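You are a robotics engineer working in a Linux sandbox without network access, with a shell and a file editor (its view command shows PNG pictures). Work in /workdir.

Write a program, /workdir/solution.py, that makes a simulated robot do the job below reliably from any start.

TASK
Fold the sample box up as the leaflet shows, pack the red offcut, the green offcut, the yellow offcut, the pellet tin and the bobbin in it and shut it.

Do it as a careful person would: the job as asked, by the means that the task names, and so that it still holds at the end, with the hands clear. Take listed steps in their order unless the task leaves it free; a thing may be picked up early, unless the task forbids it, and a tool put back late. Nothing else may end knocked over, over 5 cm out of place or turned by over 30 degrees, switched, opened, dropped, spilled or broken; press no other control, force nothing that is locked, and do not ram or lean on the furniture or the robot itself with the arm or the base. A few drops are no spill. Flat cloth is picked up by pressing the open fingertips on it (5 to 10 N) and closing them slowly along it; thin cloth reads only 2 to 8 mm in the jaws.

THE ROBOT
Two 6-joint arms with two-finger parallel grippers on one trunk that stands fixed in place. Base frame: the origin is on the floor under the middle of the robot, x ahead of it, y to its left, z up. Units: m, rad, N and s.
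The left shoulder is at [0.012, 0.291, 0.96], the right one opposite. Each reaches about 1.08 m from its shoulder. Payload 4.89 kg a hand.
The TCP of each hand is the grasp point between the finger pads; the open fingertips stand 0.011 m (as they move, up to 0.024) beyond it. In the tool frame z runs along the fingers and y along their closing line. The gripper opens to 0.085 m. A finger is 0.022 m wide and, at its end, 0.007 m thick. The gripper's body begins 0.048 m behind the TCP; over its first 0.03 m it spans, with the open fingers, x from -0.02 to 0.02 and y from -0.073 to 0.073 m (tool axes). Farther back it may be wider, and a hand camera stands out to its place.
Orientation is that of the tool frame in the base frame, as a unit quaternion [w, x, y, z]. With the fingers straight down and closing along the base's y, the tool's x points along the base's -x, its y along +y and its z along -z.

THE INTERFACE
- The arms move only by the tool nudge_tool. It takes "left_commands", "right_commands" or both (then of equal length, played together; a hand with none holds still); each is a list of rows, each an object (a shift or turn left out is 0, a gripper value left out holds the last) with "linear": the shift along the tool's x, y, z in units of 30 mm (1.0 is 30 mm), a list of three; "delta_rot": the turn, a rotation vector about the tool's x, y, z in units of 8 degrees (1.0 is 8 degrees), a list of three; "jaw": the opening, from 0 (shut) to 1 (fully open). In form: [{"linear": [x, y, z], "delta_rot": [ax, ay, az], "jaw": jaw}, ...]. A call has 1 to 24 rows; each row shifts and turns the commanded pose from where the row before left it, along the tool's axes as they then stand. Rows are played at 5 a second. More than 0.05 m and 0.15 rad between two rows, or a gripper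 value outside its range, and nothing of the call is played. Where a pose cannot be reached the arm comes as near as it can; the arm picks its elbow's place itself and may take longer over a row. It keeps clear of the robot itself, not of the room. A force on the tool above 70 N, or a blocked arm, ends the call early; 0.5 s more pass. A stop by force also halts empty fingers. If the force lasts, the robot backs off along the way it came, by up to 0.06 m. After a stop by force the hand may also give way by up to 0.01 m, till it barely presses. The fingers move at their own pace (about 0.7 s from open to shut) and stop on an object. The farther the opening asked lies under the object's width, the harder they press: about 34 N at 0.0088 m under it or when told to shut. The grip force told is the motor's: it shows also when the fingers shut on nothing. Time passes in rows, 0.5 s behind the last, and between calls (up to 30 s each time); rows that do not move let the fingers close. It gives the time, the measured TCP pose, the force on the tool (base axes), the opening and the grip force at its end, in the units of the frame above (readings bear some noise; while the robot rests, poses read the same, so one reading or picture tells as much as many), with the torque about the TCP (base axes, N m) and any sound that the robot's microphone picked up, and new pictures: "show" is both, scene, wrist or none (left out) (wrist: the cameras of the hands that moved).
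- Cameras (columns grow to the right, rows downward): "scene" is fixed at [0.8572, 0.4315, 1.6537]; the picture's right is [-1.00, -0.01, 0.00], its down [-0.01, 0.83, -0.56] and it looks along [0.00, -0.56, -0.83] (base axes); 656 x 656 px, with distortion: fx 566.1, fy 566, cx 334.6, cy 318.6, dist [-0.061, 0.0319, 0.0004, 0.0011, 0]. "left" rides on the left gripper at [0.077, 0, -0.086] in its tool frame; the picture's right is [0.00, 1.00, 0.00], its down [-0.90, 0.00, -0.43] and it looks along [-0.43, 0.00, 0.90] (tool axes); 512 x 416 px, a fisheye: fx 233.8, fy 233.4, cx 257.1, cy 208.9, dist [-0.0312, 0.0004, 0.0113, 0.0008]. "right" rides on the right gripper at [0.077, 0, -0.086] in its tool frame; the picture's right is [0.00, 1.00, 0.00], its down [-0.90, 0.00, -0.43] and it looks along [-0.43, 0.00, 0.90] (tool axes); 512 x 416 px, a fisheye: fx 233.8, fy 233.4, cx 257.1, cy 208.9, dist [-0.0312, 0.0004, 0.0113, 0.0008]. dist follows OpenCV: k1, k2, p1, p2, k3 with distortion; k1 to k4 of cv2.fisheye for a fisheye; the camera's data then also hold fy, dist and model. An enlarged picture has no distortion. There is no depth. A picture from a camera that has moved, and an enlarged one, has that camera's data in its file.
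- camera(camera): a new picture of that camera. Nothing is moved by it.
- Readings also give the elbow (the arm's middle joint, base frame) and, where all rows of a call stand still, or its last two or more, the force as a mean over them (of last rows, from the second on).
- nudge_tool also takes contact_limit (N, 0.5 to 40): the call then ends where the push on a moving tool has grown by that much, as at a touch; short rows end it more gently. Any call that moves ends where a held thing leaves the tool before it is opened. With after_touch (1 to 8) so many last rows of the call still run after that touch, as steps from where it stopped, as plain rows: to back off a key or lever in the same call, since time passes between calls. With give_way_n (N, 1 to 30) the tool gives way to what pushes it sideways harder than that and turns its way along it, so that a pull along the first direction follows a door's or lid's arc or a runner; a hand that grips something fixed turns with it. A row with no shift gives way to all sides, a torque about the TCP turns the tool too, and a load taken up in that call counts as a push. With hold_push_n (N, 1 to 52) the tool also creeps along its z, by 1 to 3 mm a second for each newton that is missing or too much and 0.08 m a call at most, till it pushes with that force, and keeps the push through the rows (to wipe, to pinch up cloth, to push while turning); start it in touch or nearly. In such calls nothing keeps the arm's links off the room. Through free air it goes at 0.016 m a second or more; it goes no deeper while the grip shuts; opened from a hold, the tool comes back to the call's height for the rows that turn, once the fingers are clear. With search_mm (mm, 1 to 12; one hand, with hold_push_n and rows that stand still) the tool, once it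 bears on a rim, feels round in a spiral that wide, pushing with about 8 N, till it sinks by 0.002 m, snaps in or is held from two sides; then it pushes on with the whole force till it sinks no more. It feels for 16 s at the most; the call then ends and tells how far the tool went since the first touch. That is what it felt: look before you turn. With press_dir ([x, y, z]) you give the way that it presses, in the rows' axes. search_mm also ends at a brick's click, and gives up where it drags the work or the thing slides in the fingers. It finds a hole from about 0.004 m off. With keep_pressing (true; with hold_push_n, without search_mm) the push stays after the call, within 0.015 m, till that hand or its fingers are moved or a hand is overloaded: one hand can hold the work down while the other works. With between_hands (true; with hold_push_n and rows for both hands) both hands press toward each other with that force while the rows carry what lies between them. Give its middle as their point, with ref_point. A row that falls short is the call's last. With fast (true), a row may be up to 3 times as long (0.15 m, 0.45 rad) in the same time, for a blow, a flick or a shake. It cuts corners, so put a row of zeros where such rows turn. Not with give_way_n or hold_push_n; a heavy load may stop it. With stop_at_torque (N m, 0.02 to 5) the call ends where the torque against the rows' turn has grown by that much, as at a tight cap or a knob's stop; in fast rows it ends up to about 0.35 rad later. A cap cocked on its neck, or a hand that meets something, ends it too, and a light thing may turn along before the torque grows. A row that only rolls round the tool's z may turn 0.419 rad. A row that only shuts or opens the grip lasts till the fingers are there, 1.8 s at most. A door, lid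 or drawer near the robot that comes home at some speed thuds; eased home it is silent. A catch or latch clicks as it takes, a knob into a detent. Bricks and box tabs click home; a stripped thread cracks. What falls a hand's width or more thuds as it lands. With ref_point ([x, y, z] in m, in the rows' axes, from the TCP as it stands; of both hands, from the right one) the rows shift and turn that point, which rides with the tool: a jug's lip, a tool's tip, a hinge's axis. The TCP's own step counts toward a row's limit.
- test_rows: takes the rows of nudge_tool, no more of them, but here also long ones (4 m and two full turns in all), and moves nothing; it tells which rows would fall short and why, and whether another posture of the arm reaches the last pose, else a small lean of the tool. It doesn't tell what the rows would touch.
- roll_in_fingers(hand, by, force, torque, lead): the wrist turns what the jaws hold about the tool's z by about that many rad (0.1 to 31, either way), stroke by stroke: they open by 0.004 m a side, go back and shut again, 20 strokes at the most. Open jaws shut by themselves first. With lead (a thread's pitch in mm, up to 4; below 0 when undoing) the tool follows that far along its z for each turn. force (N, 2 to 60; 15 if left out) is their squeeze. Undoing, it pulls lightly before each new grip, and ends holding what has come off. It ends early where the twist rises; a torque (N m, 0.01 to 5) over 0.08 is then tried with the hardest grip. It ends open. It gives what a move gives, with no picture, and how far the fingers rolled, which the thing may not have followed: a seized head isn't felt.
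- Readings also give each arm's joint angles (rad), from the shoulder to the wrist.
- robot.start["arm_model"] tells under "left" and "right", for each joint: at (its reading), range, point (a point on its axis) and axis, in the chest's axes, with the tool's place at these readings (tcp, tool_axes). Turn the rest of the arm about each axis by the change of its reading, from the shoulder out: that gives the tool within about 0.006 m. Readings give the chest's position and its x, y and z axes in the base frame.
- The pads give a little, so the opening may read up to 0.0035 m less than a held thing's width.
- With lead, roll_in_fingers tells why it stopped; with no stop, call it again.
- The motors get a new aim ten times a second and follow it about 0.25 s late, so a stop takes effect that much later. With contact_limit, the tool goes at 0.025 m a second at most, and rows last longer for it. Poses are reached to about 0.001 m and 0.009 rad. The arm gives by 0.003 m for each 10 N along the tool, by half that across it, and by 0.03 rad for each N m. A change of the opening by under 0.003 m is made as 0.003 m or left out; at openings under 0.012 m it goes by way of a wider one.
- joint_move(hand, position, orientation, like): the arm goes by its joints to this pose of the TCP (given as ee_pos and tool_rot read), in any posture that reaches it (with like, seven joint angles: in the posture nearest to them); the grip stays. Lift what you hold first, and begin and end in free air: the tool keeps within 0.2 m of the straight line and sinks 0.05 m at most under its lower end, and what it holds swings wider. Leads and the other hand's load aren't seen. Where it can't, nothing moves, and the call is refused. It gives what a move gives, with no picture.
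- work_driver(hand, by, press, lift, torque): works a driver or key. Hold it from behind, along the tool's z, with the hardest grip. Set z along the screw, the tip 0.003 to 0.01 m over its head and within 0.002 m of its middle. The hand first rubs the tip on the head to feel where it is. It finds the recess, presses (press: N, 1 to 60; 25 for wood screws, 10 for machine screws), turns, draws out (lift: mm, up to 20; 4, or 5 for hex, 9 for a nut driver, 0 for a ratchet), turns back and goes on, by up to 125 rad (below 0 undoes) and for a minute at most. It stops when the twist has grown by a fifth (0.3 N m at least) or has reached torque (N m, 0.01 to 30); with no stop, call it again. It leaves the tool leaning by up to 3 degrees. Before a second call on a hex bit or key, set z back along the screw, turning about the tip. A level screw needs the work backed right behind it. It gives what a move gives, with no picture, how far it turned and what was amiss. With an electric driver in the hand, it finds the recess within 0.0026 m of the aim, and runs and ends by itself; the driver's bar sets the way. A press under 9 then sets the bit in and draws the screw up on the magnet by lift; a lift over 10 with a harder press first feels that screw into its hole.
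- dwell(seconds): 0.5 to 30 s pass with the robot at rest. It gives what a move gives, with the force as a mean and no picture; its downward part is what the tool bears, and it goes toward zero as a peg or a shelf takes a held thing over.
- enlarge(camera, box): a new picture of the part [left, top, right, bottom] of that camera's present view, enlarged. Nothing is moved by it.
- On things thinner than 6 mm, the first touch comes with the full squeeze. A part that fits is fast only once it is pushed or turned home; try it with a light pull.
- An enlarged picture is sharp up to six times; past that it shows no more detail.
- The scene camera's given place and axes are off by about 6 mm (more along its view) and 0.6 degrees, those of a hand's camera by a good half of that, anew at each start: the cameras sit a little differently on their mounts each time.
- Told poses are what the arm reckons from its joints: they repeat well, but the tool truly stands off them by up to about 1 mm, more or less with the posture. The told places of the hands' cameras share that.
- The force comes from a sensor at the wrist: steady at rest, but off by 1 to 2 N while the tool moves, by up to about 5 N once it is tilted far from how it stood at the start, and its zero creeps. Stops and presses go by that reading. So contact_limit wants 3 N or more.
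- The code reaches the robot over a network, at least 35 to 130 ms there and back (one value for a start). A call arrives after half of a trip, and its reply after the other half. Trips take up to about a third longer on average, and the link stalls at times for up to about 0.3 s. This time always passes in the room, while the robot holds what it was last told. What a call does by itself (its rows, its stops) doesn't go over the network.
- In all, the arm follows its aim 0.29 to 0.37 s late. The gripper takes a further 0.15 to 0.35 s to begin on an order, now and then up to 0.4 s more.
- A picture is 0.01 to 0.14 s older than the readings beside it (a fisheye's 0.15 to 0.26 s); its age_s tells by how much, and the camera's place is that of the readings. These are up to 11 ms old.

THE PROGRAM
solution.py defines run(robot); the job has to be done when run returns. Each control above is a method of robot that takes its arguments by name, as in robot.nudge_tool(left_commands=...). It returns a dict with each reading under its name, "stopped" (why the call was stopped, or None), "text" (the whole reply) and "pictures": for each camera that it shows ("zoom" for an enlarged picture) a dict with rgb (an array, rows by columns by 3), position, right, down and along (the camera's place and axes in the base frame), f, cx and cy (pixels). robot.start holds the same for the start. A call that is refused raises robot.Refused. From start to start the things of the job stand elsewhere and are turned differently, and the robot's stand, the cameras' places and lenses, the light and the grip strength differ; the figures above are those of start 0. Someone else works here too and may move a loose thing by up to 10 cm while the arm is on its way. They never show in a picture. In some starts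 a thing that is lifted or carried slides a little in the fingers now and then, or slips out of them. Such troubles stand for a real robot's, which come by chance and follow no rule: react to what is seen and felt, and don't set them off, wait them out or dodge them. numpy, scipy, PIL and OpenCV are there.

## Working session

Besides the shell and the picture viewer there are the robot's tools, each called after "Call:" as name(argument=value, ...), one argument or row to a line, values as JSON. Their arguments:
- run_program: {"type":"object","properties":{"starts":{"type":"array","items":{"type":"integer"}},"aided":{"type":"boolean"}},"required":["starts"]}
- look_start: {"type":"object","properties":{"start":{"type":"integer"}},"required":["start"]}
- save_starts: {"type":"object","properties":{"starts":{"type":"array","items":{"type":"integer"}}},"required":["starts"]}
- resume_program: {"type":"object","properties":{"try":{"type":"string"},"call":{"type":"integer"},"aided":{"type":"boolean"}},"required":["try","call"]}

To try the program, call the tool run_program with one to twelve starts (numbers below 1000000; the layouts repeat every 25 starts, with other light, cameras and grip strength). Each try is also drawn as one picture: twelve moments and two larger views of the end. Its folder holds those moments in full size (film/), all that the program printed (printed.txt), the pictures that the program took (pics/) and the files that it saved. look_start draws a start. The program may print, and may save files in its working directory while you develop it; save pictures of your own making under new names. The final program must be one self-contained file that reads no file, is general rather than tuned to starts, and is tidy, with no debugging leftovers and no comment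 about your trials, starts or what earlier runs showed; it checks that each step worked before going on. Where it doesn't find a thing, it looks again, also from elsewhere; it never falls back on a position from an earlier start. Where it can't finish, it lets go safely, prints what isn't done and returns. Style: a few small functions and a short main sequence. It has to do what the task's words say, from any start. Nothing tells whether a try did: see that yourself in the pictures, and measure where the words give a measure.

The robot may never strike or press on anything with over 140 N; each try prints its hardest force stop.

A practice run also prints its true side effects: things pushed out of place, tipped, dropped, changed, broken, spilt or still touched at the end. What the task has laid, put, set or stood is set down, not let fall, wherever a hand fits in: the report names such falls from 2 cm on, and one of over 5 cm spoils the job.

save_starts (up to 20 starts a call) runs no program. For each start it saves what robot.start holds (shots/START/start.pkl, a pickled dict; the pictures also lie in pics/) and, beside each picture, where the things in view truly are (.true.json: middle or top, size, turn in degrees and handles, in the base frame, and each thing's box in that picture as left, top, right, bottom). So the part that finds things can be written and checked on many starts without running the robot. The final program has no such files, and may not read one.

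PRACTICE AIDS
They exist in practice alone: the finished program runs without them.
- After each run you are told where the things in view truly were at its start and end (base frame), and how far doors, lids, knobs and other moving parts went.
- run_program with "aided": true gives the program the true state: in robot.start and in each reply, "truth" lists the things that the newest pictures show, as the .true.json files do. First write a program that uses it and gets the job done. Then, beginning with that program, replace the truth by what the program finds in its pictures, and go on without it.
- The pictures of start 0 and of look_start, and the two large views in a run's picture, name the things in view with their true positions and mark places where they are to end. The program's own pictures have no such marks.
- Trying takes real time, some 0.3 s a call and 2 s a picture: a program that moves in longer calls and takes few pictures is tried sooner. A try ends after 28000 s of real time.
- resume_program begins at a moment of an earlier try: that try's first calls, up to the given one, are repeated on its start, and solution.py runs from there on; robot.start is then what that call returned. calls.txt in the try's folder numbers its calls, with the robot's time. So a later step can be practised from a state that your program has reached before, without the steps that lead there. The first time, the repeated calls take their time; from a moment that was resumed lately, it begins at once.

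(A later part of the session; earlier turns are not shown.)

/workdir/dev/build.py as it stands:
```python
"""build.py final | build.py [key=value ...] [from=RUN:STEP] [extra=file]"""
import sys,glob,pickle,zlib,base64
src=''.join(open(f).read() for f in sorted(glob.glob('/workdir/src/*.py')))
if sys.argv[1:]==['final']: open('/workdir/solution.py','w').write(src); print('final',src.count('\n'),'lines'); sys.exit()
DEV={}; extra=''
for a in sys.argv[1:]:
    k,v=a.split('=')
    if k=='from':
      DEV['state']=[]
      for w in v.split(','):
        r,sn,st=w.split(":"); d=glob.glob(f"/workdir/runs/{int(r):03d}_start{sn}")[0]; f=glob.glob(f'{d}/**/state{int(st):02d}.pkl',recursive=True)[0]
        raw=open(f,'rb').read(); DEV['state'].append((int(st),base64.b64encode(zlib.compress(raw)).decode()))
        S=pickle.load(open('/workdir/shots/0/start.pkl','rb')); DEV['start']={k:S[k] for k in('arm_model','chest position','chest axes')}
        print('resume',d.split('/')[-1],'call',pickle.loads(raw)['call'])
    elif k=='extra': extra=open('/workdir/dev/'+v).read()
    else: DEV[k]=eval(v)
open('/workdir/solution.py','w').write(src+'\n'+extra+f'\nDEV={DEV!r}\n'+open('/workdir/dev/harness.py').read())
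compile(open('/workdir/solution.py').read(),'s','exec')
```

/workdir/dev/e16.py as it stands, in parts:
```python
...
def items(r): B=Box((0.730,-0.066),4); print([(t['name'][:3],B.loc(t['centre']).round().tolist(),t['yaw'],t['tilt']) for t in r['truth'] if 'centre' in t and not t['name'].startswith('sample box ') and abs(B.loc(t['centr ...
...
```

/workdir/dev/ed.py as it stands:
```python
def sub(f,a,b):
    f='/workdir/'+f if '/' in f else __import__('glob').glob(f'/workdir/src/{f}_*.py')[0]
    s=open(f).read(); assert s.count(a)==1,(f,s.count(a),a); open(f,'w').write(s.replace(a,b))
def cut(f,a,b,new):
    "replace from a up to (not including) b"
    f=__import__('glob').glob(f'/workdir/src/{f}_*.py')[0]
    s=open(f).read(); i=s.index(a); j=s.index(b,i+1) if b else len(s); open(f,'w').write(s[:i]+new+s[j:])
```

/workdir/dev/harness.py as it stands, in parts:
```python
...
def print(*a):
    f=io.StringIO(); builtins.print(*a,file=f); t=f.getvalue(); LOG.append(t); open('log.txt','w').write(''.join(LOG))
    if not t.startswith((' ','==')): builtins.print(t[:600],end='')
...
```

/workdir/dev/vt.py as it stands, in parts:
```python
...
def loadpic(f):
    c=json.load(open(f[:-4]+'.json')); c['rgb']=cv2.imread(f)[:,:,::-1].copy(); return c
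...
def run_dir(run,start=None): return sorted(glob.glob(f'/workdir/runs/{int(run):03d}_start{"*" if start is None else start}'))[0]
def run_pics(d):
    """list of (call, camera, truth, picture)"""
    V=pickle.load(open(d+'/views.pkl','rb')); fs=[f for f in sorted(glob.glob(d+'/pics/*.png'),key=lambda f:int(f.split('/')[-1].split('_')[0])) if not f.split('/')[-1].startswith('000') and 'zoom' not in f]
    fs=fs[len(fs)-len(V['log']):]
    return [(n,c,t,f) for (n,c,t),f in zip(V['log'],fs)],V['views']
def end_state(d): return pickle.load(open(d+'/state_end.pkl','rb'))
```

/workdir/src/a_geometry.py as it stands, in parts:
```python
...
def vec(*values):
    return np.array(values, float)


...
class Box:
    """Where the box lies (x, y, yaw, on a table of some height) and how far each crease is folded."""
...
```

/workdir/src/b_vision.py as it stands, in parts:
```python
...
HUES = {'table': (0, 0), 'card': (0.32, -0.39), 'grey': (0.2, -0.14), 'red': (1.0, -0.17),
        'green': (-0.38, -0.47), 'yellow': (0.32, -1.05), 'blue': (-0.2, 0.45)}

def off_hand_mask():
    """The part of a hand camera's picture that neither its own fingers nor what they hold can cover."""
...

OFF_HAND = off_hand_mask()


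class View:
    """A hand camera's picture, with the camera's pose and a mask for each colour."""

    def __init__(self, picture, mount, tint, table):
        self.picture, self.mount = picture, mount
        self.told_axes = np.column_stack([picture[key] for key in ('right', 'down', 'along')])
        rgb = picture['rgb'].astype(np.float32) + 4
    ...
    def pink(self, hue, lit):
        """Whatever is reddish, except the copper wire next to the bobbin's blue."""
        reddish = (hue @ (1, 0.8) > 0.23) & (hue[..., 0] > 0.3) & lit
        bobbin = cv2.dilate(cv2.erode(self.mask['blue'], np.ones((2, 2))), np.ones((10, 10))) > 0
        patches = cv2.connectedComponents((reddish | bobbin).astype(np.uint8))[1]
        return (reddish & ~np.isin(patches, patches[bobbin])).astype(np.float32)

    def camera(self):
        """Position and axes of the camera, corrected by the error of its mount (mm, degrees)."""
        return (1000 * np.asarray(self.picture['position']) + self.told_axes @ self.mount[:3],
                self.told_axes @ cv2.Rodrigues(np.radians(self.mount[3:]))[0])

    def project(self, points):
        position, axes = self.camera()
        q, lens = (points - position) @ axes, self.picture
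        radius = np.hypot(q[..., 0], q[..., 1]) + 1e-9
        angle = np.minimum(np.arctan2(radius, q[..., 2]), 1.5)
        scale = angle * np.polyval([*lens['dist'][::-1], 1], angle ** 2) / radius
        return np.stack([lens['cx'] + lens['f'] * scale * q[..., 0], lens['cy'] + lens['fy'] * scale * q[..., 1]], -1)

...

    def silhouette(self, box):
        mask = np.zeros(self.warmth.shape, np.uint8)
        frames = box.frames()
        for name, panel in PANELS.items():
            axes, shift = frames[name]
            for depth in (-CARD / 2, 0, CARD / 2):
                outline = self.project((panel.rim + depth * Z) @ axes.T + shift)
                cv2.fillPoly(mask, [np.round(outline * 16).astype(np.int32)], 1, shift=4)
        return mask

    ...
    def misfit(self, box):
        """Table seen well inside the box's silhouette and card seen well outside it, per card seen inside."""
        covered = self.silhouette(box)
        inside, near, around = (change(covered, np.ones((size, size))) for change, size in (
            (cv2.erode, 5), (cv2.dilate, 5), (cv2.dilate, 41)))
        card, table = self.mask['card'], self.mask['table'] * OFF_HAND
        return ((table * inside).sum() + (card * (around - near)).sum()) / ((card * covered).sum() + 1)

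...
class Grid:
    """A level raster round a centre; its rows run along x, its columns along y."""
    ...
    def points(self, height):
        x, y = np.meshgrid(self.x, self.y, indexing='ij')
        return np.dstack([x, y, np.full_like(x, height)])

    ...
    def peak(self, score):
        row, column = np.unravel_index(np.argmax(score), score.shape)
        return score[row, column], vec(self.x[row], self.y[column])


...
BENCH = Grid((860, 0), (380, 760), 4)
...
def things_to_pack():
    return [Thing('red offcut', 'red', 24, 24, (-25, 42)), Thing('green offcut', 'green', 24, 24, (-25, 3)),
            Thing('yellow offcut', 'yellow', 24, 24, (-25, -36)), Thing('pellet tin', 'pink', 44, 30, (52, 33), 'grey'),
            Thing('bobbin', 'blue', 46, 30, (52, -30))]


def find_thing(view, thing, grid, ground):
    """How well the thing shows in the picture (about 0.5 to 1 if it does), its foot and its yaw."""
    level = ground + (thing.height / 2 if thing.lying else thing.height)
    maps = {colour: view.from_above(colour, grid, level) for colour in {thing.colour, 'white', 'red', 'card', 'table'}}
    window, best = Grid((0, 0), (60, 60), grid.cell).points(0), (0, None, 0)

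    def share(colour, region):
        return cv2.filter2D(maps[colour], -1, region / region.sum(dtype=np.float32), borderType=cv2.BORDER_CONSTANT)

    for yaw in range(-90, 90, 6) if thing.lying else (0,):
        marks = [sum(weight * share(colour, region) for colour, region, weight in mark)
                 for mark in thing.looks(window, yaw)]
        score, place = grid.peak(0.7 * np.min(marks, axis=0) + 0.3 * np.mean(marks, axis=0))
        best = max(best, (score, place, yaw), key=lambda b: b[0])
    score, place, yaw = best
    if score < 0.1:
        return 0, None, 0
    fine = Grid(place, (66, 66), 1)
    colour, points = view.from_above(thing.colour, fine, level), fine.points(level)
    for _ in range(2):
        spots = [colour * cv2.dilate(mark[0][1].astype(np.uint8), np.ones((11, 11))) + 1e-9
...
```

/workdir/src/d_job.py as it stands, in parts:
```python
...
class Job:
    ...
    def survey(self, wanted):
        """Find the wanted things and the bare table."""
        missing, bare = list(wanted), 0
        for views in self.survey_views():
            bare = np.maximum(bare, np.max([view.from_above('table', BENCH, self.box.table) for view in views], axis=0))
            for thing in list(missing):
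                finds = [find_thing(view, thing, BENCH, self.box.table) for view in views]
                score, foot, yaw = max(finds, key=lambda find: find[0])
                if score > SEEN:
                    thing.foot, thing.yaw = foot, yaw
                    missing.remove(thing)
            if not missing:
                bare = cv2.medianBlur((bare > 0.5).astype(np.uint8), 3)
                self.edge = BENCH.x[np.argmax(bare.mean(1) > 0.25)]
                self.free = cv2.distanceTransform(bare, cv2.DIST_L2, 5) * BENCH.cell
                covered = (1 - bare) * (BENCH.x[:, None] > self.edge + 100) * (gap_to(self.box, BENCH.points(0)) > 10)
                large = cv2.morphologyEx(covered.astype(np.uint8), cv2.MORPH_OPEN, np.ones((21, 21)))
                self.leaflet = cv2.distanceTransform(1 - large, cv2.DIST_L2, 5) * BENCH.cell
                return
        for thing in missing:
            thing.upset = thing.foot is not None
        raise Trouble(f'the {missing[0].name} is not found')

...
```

```bash
cd /workdir && cat > dev/blue2.py <<'EOF'
exec(open('/workdir/dev/vt.py').read())
TH={t.name:t for t in things_to_pack()}
for d in sorted(glob.glob('/workdir/runs/08[14]_start*')+glob.glob('/workdir/runs/09[58]_start*'))[int(sys.argv[1])::2]:
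    pics,views=run_pics(d); S=end_state(d); H={h['name']:h for h in S['hands']}
    log=open(d+'/log.txt').read(); import re
    shut=min([int(m) for m in re.findall(r'shutting the lid call (\d+)',log)]+[9999])
    res={}
    for n,c,T,f in pics:
        if n>shut+3 or c not in H: continue
        pic=loadpic(f)
        for k,blue in enumerate([(-0.2,0.45),(-0.14,0.32)]):
            HUES['blue']=blue; v=None
            for name in ('bobbin','pellet tin'):
                t=[t for t in T or [] if t['name']==name]; survey=pic['position'][2]>1.12 and 22<n<30
                if not t and not survey: continue
                v=v or View(pic,H[c]['mount'],H[c]['tint'],740)
                p=1000*np.array(t[0]['centre']) if t else vec(0,0,0)
                px=v.project(p[None])[0]; clear=t and 30<px[0]<480 and 20<px[1]<200 and np.linalg.norm(v.camera()[0]-p)<480
                if not clear and not survey: continue
                s,foot,_=find_thing(v,TH[name],BENCH if survey else Grid(p[:2],(150,150),2),p[2]-15 if t else 740)
                e=np.linalg.norm((foot-p)[:2]) if foot is not None else 999
                if e<15: res.setdefault((name,k,'true'),[]).append((round(float(s),2),n,round(e,1)))
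                else: res.setdefault((name,k,'false'),[]).append((-round(float(s),2),n))
    print(d.split('/')[-1],*[f"{name[:3]} "+' -> '.join(f"{min(res.get((name,k,'true'),[(9,)]))[:2]} e{np.mean([r[2] for r in res.get((name,k,'true'),[(0,0,0)])]):.1f} f{-min(res.get((name,k,'false'),[(0,)]))[0]:.2f}" for k in (0,1)) for name in ('bobbin','pellet tin')],sep=' | ',flush=True)
EOF
(python3 dev/blue2.py 0 > /tmp/b0.txt &  python3 dev/blue2.py 1 > /tmp/b1.txt; wait); sort /tmp/b0.txt /tmp/b1.txt
```

```text
081_start25 | bob (0.91, 27) e2.3 f0.00 -> (0.88, 27) e2.2 f0.00 | pel (0.72, 26) e2.6 f0.00 -> (0.72, 26) e2.6 f0.00
081_start26 | bob (0.82, 28) e2.6 f0.00 -> (0.86, 27) e2.6 f0.00 | pel (0.72, 27) e1.6 f0.00 -> (0.72, 27) e1.6 f0.00
081_start27 | bob (0.85, 26) e2.3 f0.00 -> (0.86, 26) e2.5 f0.00 | pel (0.87, 25) e1.2 f0.00 -> (0.87, 25) e1.2 f0.00
081_start28 | bob (0.79, 26) e1.7 f0.00 -> (0.84, 26) e1.9 f0.00 | pel (0.54, 25) e1.9 f0.00 -> (0.54, 25) e1.9 f0.00
081_start29 | bob (0.8, 26) e0.9 f0.00 -> (0.84, 26) e1.3 f0.00 | pel (0.81, 351) e1.8 f0.47 -> (0.81, 351) e1.8 f0.47
081_start30 | bob (0.84, 26) e1.2 f0.00 -> (0.86, 26) e1.2 f0.00 | pel (0.79, 25) e1.1 f0.00 -> (0.79, 25) e1.1 f0.00
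084_start12 | bob (0.78, 299) e1.8 f0.00 -> (0.88, 26) e1.4 f0.00 | pel (0.85, 322) e1.9 f0.00 -> (0.85, 322) e1.9 f0.00
084_start16 | bob (0.86, 26) e1.4 f0.00 -> (0.88, 26) e1.4 f0.00 | pel (0.65, 18) e1.6 f0.00 -> (0.65, 18) e1.6 f0.00
084_start17 | bob (0.71, 26) e2.1 f0.00 -> (0.68, 26) e2.1 f0.00 | pel (0.78, 25) e2.2 f0.00 -> (0.78, 25) e2.2 f0.00
084_start25 | bob (0.89, 299) e2.0 f0.00 -> (0.87, 26) e2.0 f0.00 | pel (0.51, 25) e2.0 f0.00 -> (0.51, 25) e2.0 f0.00
084_start41 | bob (0.84, 26) e2.8 f0.00 -> (0.88, 26) e2.5 f0.00 | pel (0.89, 337) e2.2 f0.00 -> (0.89, 337) e2.2 f0.00
084_start42 | bob (0.9, 344) e1.8 f0.00 -> (0.88, 320) e1.8 f0.00 | pel (0.84, 209) e1.8 f0.92 -> (0.84, 209) e1.8 f0.92
095_start0 | bob (0.84, 282) e2.5 f0.00 -> (0.88, 158) e2.3 f0.00 | pel (0.41, 25) e2.9 f0.00 -> (0.41, 25) e2.9 f0.00
095_start2 | bob (0.78, 26) e2.5 f0.00 -> (0.8, 26) e2.2 f0.00 | pel (0.74, 25) e1.1 f0.00 -> (0.74, 25) e1.1 f0.00
095_start3 | bob (0.89, 26) e1.1 f0.00 -> (0.85, 26) e1.1 f0.00 | pel (0.86, 325) e3.0 f0.00 -> (0.86, 325) e3.0 f0.00
095_start5 | bob (0.84, 26) e1.9 f0.00 -> (0.88, 26) e1.9 f0.00 | pel (0.58, 25) e1.7 f0.00 -> (0.58, 25) e1.7 f0.00
095_start6 | bob (0.81, 359) e2.0 f0.00 -> (0.81, 26) e1.9 f0.00 | pel (0.72, 25) e1.9 f0.00 -> (0.72, 25) e1.9 f0.00
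095_start8 | bob (0.87, 26) e1.6 f0.00 -> (0.84, 287) e1.8 f0.00 | pel (0.45, 25) e5.4 f0.00 -> (0.45, 25) e5.4 f0.00
098_start51 | bob (0.86, 28) e2.0 f0.00 -> (0.9, 28) e1.8 f0.00 | pel (0.82, 330) e1.2 f0.00 -> (0.82, 330) e1.2 f0.00
098_start54 | bob (0.73, 26) e2.3 f0.00 -> (0.85, 26) e2.3 f0.00 | pel (0.37, 346) e2.5 f0.00 -> (0.37, 346) e2.5 f0.00
098_start57 | bob (0.51, 179) e2.3 f0.00 -> (0.85, 26) e1.5 f0.00 | pel (0.78, 362) e1.7 f0.00 -> (0.78, 362) e1.7 f0.00
098_start59 | bob (0.84, 26) e1.8 f0.00 -> (0.84, 26) e1.9 f0.00 | pel (0.82, 341) e1.6 f0.00 -> (0.82, 341) e1.6 f0.00
098_start60 | bob (0.7, 317) e2.9 f0.00 -> (0.85, 26) e2.7 f0.00 | pel (0.74, 317) e3.1 f0.00 -> (0.74, 317) e3.1 f0.00
098_start61 | bob (0.86, 26) e1.5 f0.00 -> (0.89, 297) e1.6 f0.00 | pel (0.75, 261) e1.4 f0.00 -> (0.75, 261) e1.4 f0.00
```

```bash
cd /workdir && python3 - <<'EOF'
exec(open('/workdir/dev/ed.py').read())
sub('b',"'blue': (-0.2, 0.45)}","'blue': (-0.14, 0.32)}")
sub('b',"""        card, table = self.mask['card'], self.mask['table'] * OFF_HAND
""","""        patches = cv2.connectedComponents(self.mask['table'].astype(np.uint8))[1]
        card, table = self.mask['card'], np.isin(patches, patches[(patches > 0) & (covered == 0)]) * OFF_HAND
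""")
sub('b','''        """Table seen well inside the box's silhouette and card seen well outside it, per card seen inside."""''',
'''        """Table that reaches well into the box's silhouette and card seen well outside it, per card seen inside."""''')
EOF
cat > dev/mis.py <<'EOF'
exec(open('/workdir/dev/vt.py').read())
for d in sorted(glob.glob('/workdir/runs/08[14]_start*')+glob.glob('/workdir/runs/09[58]_start*')):
    pics,views=run_pics(d); P={p[0]:p[3] for p in pics}; out=[]
    for v in views:
        if v[0]<22: continue
        view=View(loadpic(P[v[0]]),v[2],v[3],v[5]); out.append((view.misfit(Box(v[4],v[5],v[6])),v[0],v[1]))
    print(d.split('/')[-1],' '.join(f'{m:.4f}@{n}{c}' for m,n,c in sorted(out)[::-1][:5]),flush=True)
EOF
python3 dev/mis.py; grep -n "pellet tin" runs/084_start42/log.txt | head -20
```

```text
081_start25 0.0035@267right 0.0024@180left 0.0020@141right 0.0019@132right 0.0016@158right
081_start26 0.0014@279right 0.0010@299right 0.0009@271right 0.0008@257right 0.0005@293right
081_start27 0.0025@266right 0.0015@313left 0.0015@179left 0.0014@29right 0.0006@286right
081_start28 0.0062@190left 0.0036@291right 0.0034@277right 0.0018@323left 0.0012@249right
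081_start29 0.0054@225left 0.0037@313right 0.0006@162left 0.0006@327right 0.0004@148right
081_start30 0.0026@275right 0.0017@304left 0.0004@238right 0.0003@289right 0.0002@136right
084_start12 0.0578@206left 0.0049@29right 0.0003@133left 0.0002@163left 0.0002@133left
084_start16 0.0011@128left 0.0011@137left 0.0011@137left 0.0009@117left 0.0008@126left
084_start17 0.0032@239left 0.0021@59right 0.0011@279left 0.0010@272left 0.0010@272left
084_start25 0.0032@196left 0.0020@154left 0.0005@115left 0.0005@133left 0.0005@320right
084_start41 0.0017@199left 0.0005@157left 0.0001@29right 0.0001@136left 0.0001@136left
084_start42 0.0032@254left 0.0031@49right 0.0011@294left 0.0011@239left 0.0011@57right
095_start0 0.0024@214left 0.0011@172left 0.0004@133left 0.0003@306right 0.0003@142left
095_start2 0.0048@383left 0.0023@380right 0.0020@368right 0.0019@368right 0.0014@356right
095_start3 0.0017@221left 0.0015@139left 0.0015@82left 0.0014@157left 0.0014@157left
095_start5 0.3544@305right 0.2991@303right 0.0068@224left 0.0060@307right 0.0034@253right
095_start6 0.0008@185right 0.0007@197right 0.0006@144right 0.0006@144right 0.0006@111right
095_start8 0.0010@182left 0.0006@84left 0.0006@143left 0.0004@152left 0.0004@152left
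098_start51 0.0020@209left 0.0007@76left 0.0004@169left 0.0001@130left 0.0001@139left
098_start54 0.0110@228left 0.0019@360left 0.0015@328right 0.0007@317right 0.0007@344right
098_start57 0.0044@217left 0.0020@202left 0.0009@174left 0.0009@57right 0.0007@82left
098_start59 0.0057@221left 0.0022@341left 0.0016@131left 0.0016@158left 0.0014@95left
098_start60 0.0012@319left 0.0007@301right 0.0007@301right 0.0007@317left 0.0006@275right
098_start61 0.0093@207left 0.0039@192left 0.0010@211right 0.0009@40right 0.0006@72left
12:    pellet tin 0.89 [817.1 -37.9 740.2] 0 err [-0.9 -3.9] 
13:    pellet tin 0.91 [835.6 592.6 740.2] 0 err [ 17.6 626.6] 
31:    pellet tin 0.00 None 0
32:    pellet tin 0.82 [ 812.4 -108.3  740.2] 0 err [-0.6 -3.3] 
33:    pellet tin 0.95 [ 814.6 -105.7  740.2] 0 err [ 1.6 -0.7] 
35:    pellet tin 0.87 [ 813.6 -104.6  740.2] 0 err [0.6 0.4] 
39:    pellet tin 0.86 [671.7  41.  743.2] 0 err [ 0.7 -0. ] 
131:== step 20 packing the pellet tin call 342 t=771 wall=1205
137:    pellet tin 0.87 [ 771.8 -160.4  740.2] 0 err [0.8 0.6] 
144:    pellet tin 0.89 [760.8  59.2 743.2] 0 err [ 0.8 -0.8] 
150:    pellet tin 0.88 [760.8  59.2 743.2] 0 err [ 0.8 -0.8] 
159:    pellet tin 0.89 [760.5  58.7 743.2] 0 err [ 0.5 -0.3] 
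```

```bash
cd /workdir && python3 - <<'EOF'
exec(open('/workdir/dev/vt.py').read())
COL={'table':(200,120,60),'card':(60,170,220),'grey':(128,128,128),'red':(0,0,255),'green':(0,200,0),'yellow':(0,255,255),'blue':(255,0,0),'pink':(255,0,255)}
def masks(view):
    m=np.zeros((416,512,3),np.uint8)
    for n,col in COL.items(): m[view.mask[n]>0]=col
    return m
ims=[]
d=run_dir(84,42); pics,views=run_pics(d); S=end_state(d); H={h['name']:h for h in S['hands']}
print([(p[0],p[1]) for p in pics[:14]])
n,c,T,f=[p for p in pics if p[0]>22 and p[1]=='right'][0]
for n,c,T,f in [p for p in pics if 22<p[0]<28]:
    v=View(loadpic(f),H[c]['mount'],H[c]['tint'],740); s=find_thing(v,things_to_pack()[3],BENCH,740); print(n,c,s)
    if s[1][1]>500:
        im=v.picture['rgb'][:,:,::-1].copy(); px=v.project(s[1][None]+30*Z)[0]; cv2.circle(im,tuple(px.astype(int)),16,(0,255,0),1); ims.append(np.hstack([im,masks(v)]))
for r,s,c in ((98,54,228),(84,12,206)):
    d=run_dir(r,s); pics,views=run_pics(d); v=[v for v in views if v[0]==c][0]; f=[p for p in pics if p[0]==c][0][3]
    view=View(loadpic(f),v[2],v[3],v[5]); box=Box(v[4],v[5],v[6]); m=masks(view); sil=view.silhouette(box); m[(sil-cv2.erode(sil,np.ones((3,3))))>0]=255
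    ims.append(np.hstack([view.picture['rgb'][:,:,::-1],m]))
cv2.imwrite('/workdir/pics/sheet.png',np.vstack(ims))
EOF
```

```text
[(3, 'left'), (4, 'right'), (6, 'left'), (11, 'left'), (13, 'left'), (15, 'left'), (18, 'right'), (20, 'right'), (22, 'right'), (25, 'left'), (26, 'right'), (29, 'right'), (40, 'right'), (49, 'right')]
25 left (np.float32(0.88935554), array([817.23, -38.04, 740.  ]), np.float64(0.0))
26 right (np.float32(0.92470706), array([835.67, 592.94, 740.  ]), np.float64(0.0))
```

View /workdir/pics/sheet.png

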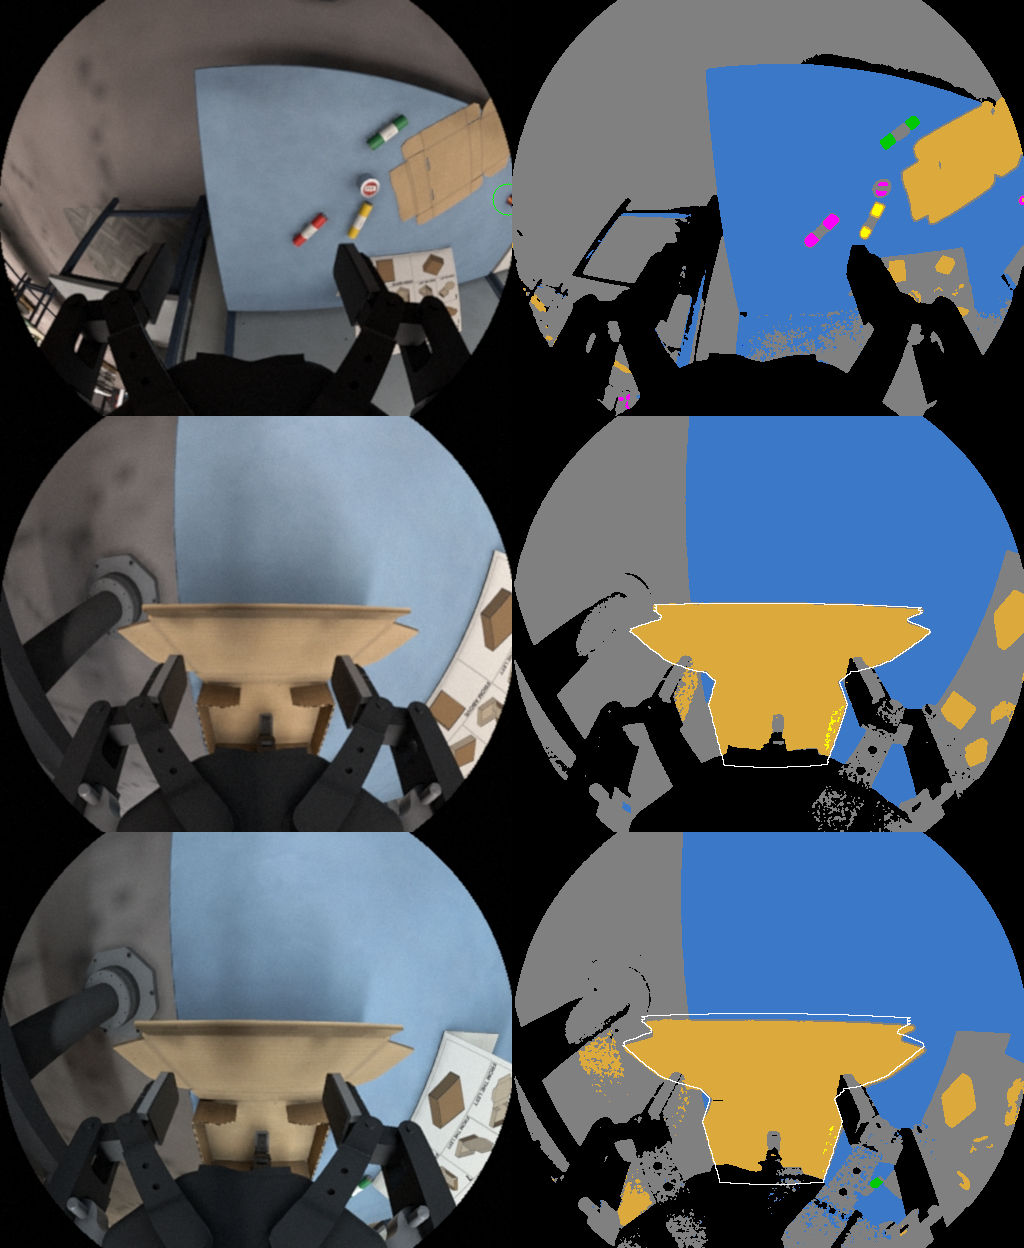

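```bash
cd /workdir && python3 - <<'EOF'
exec(open('/workdir/dev/ed.py').read())
sub('b',"""OFF_HAND = off_hand_mask()

""","""OFF_HAND = off_hand_mask()


def touching(mask, region):
    \"\"\"The patches of a mask that reach into a region.\"\"\"
    patches = cv2.connectedComponents(mask.astype(np.uint8))[1]
    return np.isin(patches, patches[(patches > 0) & (region > 0)])

""")
sub('b',"""        patches = cv2.connectedComponents((reddish | bobbin).astype(np.uint8))[1]
        return (reddish & ~np.isin(patches, patches[bobbin])).astype(np.float32)
""","""        return (reddish & ~touching(reddish | bobbin, bobbin)).astype(np.float32)
""")
sub('b',"""        patches = cv2.connectedComponents(self.mask['table'].astype(np.uint8))[1]
        card, table = self.mask['card'], np.isin(patches, patches[(patches > 0) & (covered == 0)]) * OFF_HAND
""","""        card, table = touching(self.mask['card'], inside), touching(self.mask['table'], 1 - covered) * OFF_HAND
""")
sub('b','''        """Table that reaches well into the box's silhouette and card seen well outside it, per card seen inside."""''',
'''        """Table that reaches well into the box's silhouette and card that reaches well out of it, per card inside."""''')
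sub('d',"""                finds = [find_thing(view, thing, BENCH, self.box.table) for view in views]
""","""                finds = [find_thing(view, thing, view.bench_below(), self.box.table) for view in views]
""")
sub('b',"""    def silhouette(self, box):
""","""    def bench_below(self):
        \"\"\"The stretch of the bench on which small things show well from here.\"\"\"
        return Grid((860, self.camera()[0][1]), (380, 500), 4)

    def silhouette(self, box):
""")
EOF
python3 dev/mis.py; sed -i 's/BENCH if survey else/v.bench_below() if survey else/; s/enumerate(\[(-0.2,0.45),(-0.14,0.32)\])/enumerate([(-0.14,0.32)])/; s/for k in (0,1))/for k in (0,))/' dev/blue2.py; (python3 dev/blue2.py 0 > /tmp/b0.txt &  python3 dev/blue2.py 1 > /tmp/b1.txt; wait); sort /tmp/b0.txt /tmp/b1.txt
```

```text
081_start25 0.0035@267right 0.0005@244right 0.0004@184right 0.0004@273right 0.0004@307right
081_start26 0.0014@279right 0.0010@299right 0.0009@271right 0.0008@257right 0.0005@293right
081_start27 0.0023@266right 0.0015@313left 0.0006@286right 0.0006@311left 0.0006@243right
081_start28 0.0045@190left 0.0021@277right 0.0018@323left 0.0004@255right 0.0003@249right
081_start29 0.0037@313right 0.0004@162left 0.0004@148right 0.0003@158right 0.0002@285right
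081_start30 0.0018@275right 0.0017@304left 0.0004@238right 0.0002@289right 0.0002@136right
084_start12 0.0376@206left 0.0003@133left 0.0002@163left 0.0001@335left 0.0001@260right
084_start16 0.0002@68right 0.0001@325left 0.0001@29right 0.0001@37right 0.0001@80right
084_start17 0.0002@353left 0.0001@50right 0.0001@75right 0.0001@101right 0.0001@59right
084_start25 0.0005@320right 0.0004@320right 0.0003@287right 0.0003@287right 0.0003@248right
084_start41 0.0003@157left 0.0001@136left 0.0001@136left 0.0000@109right 0.0000@77right
084_start42 0.0011@49right 0.0006@303right 0.0003@199right 0.0001@118right 0.0001@342right
095_start0 0.0003@306right 0.0002@330right 0.0002@330right 0.0001@172left 0.0001@280right
095_start2 0.0048@383left 0.0023@380right 0.0020@368right 0.0019@368right 0.0014@356right
095_start3 0.0008@178left 0.0003@221left 0.0003@174right 0.0002@37right 0.0001@87right
095_start5 0.3535@305right 0.2990@303right 0.0061@224left 0.0060@307right 0.0003@253right
095_start6 0.0002@281left 0.0001@37right 0.0001@54right 0.0001@111right 0.0001@411left
095_start8 0.0004@84left 0.0001@89right 0.0001@37right 0.0001@29right 0.0001@104right
098_start51 0.0001@139left 0.0001@81right 0.0000@91right 0.0000@93right 0.0000@50right
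098_start54 0.0109@228left 0.0019@360left 0.0007@328right 0.0007@317right 0.0007@344right
098_start57 0.0009@217left 0.0009@174left 0.0006@57right 0.0002@295right 0.0002@295right
098_start59 0.0057@221left 0.0022@341left 0.0007@325right 0.0007@325right 0.0007@299right
098_start60 0.0012@319left 0.0007@301right 0.0007@301right 0.0007@317left 0.0006@275right
098_start61 0.0049@207left 0.0029@192left 0.0003@72left 0.0001@77right 0.0001@87right
081_start25 | bob (0.65, 27) e2.2 f0.00 | pel (0.89, 293) e0.9 f0.00
081_start26 | bob (0.88, 27) e2.3 f0.00 | pel (0.85, 316) e1.1 f0.00
081_start27 | bob (0.9, 289) e1.5 f0.00 | pel (0.86, 26) e0.9 f0.51
081_start28 | bob (0.91, 309) e1.4 f0.00 | pel (0.86, 323) e1.5 f0.57
081_start29 | bob (0.93, 25) e0.9 f0.00 | pel (0.81, 351) e1.8 f0.47
081_start30 | bob (0.87, 25) e1.2 f0.00 | pel (0.82, 312) e1.1 f0.22
084_start12 | bob (0.91, 48) e1.5 f0.00 | pel (0.85, 322) e1.9 f0.00
084_start16 | bob (0.88, 110) e1.3 f0.00 | pel (0.65, 18) e1.5 f0.00
084_start17 | bob (0.89, 292) e1.7 f0.00 | pel (0.77, 25) e2.2 f0.00
084_start25 | bob (0.69, 26) e2.0 f0.00 | pel (0.84, 336) e1.0 f0.00
084_start41 | bob (0.91, 40) e2.6 f0.00 | pel (0.89, 337) e2.0 f0.00
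084_start42 | bob (0.88, 320) e1.8 f0.00 | pel (0.77, 26) e1.9 f0.00
095_start0 | bob (0.54, 26) e2.3 f0.00 | pel (0.87, 349) e1.8 f0.00
095_start2 | bob (0.91, 25) e2.2 f0.00 | pel (0.85, 383) e0.9 f0.70
095_start3 | bob (0.88, 272) e1.0 f0.00 | pel (0.86, 325) e3.3 f0.52
095_start5 | bob (0.89, 310) e1.9 f0.00 | pel (0.96, 26) e1.1 f0.39
095_start6 | bob (0.82, 359) e1.9 f0.00 | pel (0.89, 411) e1.4 f0.00
095_start8 | bob (0.4, 26) e1.7 f0.00 | pel (0.78, 26) e2.7 f0.00
098_start51 | bob (0.9, 31) e1.7 f0.00 | pel (0.82, 330) e1.1 f0.00
098_start54 | bob (0.92, 67) e2.3 f0.00 | pel (0.37, 346) e2.5 f0.00
098_start57 | bob (0.9, 40) e1.4 f0.00 | pel (0.78, 362) e1.2 f0.00
098_start59 | bob (0.88, 25) e1.9 f0.00 | pel (0.82, 341) e1.3 f0.00
098_start60 | bob (0.84, 25) e2.6 f0.00 | pel (0.74, 317) e1.9 f0.00
098_start61 | bob (0.89, 297) e1.6 f0.00 | pel (0.75, 261) e1.4 f0.00
```

```bash
cd /workdir && python3 - <<'EOF'
exec(open('/workdir/dev/ed.py').read())
sub('d',"view.bench_below()","BENCH")
cut('b',"    def bench_below(self):","    def silhouette(self, box):","")
sub('b',"""    window, best = Grid((0, 0), (60, 60), grid.cell).points(0), (0, None, 0)
""","""    window, best = Grid((0, 0), (60, 60), grid.cell).points(0), (0, None, 0)
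    in_sight = abs(grid.y - view.camera()[0][1]) < 500
""")
sub('b',"grid.peak(0.7 * np.min(marks, axis=0) + 0.3 * np.mean(marks, axis=0))","grid.peak(in_sight * (0.7 * np.min(marks, axis=0) + 0.3 * np.mean(marks, axis=0)))")
EOF
cat > dev/surv.py <<'EOF'
exec(open('/workdir/dev/vt.py').read())
for d in sorted(glob.glob('/workdir/runs/08[134]_start*')+glob.glob('/workdir/runs/09[58]_start*'))[int(sys.argv[1])::2]:
    pics,views=run_pics(d); S=end_state(d); H={h['name']:h for h in S['hands']}
    P=[p for p in pics if p[0]>22][:2]; V=[View(loadpic(f),H[c]['mount'],H[c]['tint'],740) for n,c,T,f in P]; out=[]
    for th in things_to_pack():
        t=[t for p in P for t in p[2] if t['name']==th.name][0]; p=1000*np.array(t['centre'])
        F=[find_thing(v,th,BENCH,740) for v in V]
        out.append(' '.join(f"{f[0]:.2f}{'' if f[1] is None or np.linalg.norm((f[1]-p)[:2])<12 else '!'}" for f in F))
    print(d.split('/')[-1],*out,sep=' | ',flush=True)
EOF
(python3 dev/surv.py 0 > /tmp/b0.txt &  python3 dev/surv.py 1 > /tmp/b1.txt; wait); sort /tmp/b0.txt /tmp/b1.txt
```

```text
081_start25 | 0.10! 0.97 | 0.10! 0.91 | 0.10! 0.88 | 0.00 1.14 | 0.92 0.88
081_start26 | 0.10! 0.10! | 0.16! 0.96 | 0.24 0.10! | 0.13! 0.00 | 0.00 0.86
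081_start27 | 0.86 0.96 | 0.10! 0.96 | 0.10! 0.94 | 0.00 0.88 | 0.96 0.00
081_start28 | 0.12! 0.94 | 0.10! 0.90 | 0.19 0.81 | 0.00 0.95 | 0.95 0.00
081_start29 | 0.11 0.99 | 0.88 0.98 | 0.10! 0.83 | 0.83 0.95 | 0.91 0.00
081_start30 | 0.10! 0.93 | 0.10! 0.97 | 0.10! 0.81 | 0.00 0.95 | 0.87 0.00
083_start12 | 0.10! 0.89 | 0.10! 0.97 | 0.10! 0.87 | 0.00 0.94 | 0.89 0.00
083_start13 | 0.10! 0.92 | 0.10! 0.96 | 0.94 0.90 | 0.95 0.75 | 0.90 0.00
083_start16 | 0.10! 0.90 | 0.10! 0.99 | 0.75 0.91 | 0.00 1.00 | 0.90 0.00
083_start17 | 0.84 0.94 | 0.91 0.96 | 0.82 0.87 | 0.82 0.89 | 0.94 0.00
083_start37 | 0.10! 0.91 | 0.10! 0.97 | 0.10! 0.86 | 0.00 0.99 | 0.91 0.00
083_start50 | 0.10! 0.96 | 0.10! 0.91 | 0.10! 0.83 | 0.00 1.05 | 0.92 0.88
084_start12 | 0.10! 0.92 | 0.10! 0.96 | 0.10! 0.87 | 0.00 0.98 | 0.89 0.00
084_start16 | 0.10! 0.93 | 0.10! 0.99 | 0.79 0.90 | 0.00 0.96 | 0.89 0.00
084_start17 | 0.84 0.94 | 0.93 0.95 | 0.80 0.88 | 0.78 0.96 | 0.91 0.00
084_start25 | 0.10! 0.97 | 0.10! 0.91 | 0.10! 0.83 | 0.00 1.05 | 0.93 0.87
084_start41 | 0.10! 0.92 | 0.10! 0.96 | 0.78 0.87 | 0.00 0.98 | 0.92 0.00
084_start42 | 0.83 0.94 | 0.95 0.95 | 0.78 0.82 | 0.89 0.79 | 0.95 0.00
095_start0 | 0.10! 0.95 | 0.10! 0.91 | 0.10! 0.84 | 0.00 1.06 | 0.93 0.81
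095_start2 | 0.77 0.99 | 0.10! 1.00 | 0.10! 0.90 | 0.22! 0.94 | 0.94 0.00
095_start3 | 0.11! 0.97 | 0.10! 0.95 | 0.28 0.89 | 0.00 1.07 | 0.94 0.00
095_start5 | 0.10! 0.97 | 0.10! 0.93 | 0.10! 0.80 | 0.00 0.95 | 0.94 0.00
095_start6 | 0.10! 1.00 | 0.83 0.96 | 0.10! 0.93 | 0.00 0.90 | 0.94 0.00
095_start8 | 0.10! 0.98 | 0.10! 0.99 | 0.10! 0.82 | 0.00 0.77 | 0.92 0.49
098_start51 | 0.10! 0.10! | 0.13! 0.95 | 0.10! 0.10! | 1.16 0.00 | 0.00 0.92
098_start54 | 0.10! 0.97 | 0.91 0.98 | 0.10! 0.88 | 1.25 0.95 | 0.96 0.00
098_start57 | 0.10! 0.96 | 0.10! 0.97 | 0.10! 0.90 | 0.00 0.93 | 0.94 0.00
098_start59 | 0.10! 0.95 | 0.10! 0.97 | 0.48 0.96 | 0.00 1.02 | 0.88 0.00
098_start60 | 0.10! 0.96 | 0.10! 0.97 | 0.10! 0.88 | 0.00 0.81 | 0.87 0.00
098_start61 | 0.10! 0.97 | 0.10! 0.98 | 0.10! 0.83 | 0.00 0.82 | 0.91 0.00
```

```bash
cd /workdir && awk 'length>120 {print FILENAME":"FNR": "$0}' src/*.py; cp -r src dev/keep/src_v6; python3 dev/build.py final && cp solution.py dev/keep/final_v2.py && python3 -c "import solution"
```

```text
final 1525 lines
```

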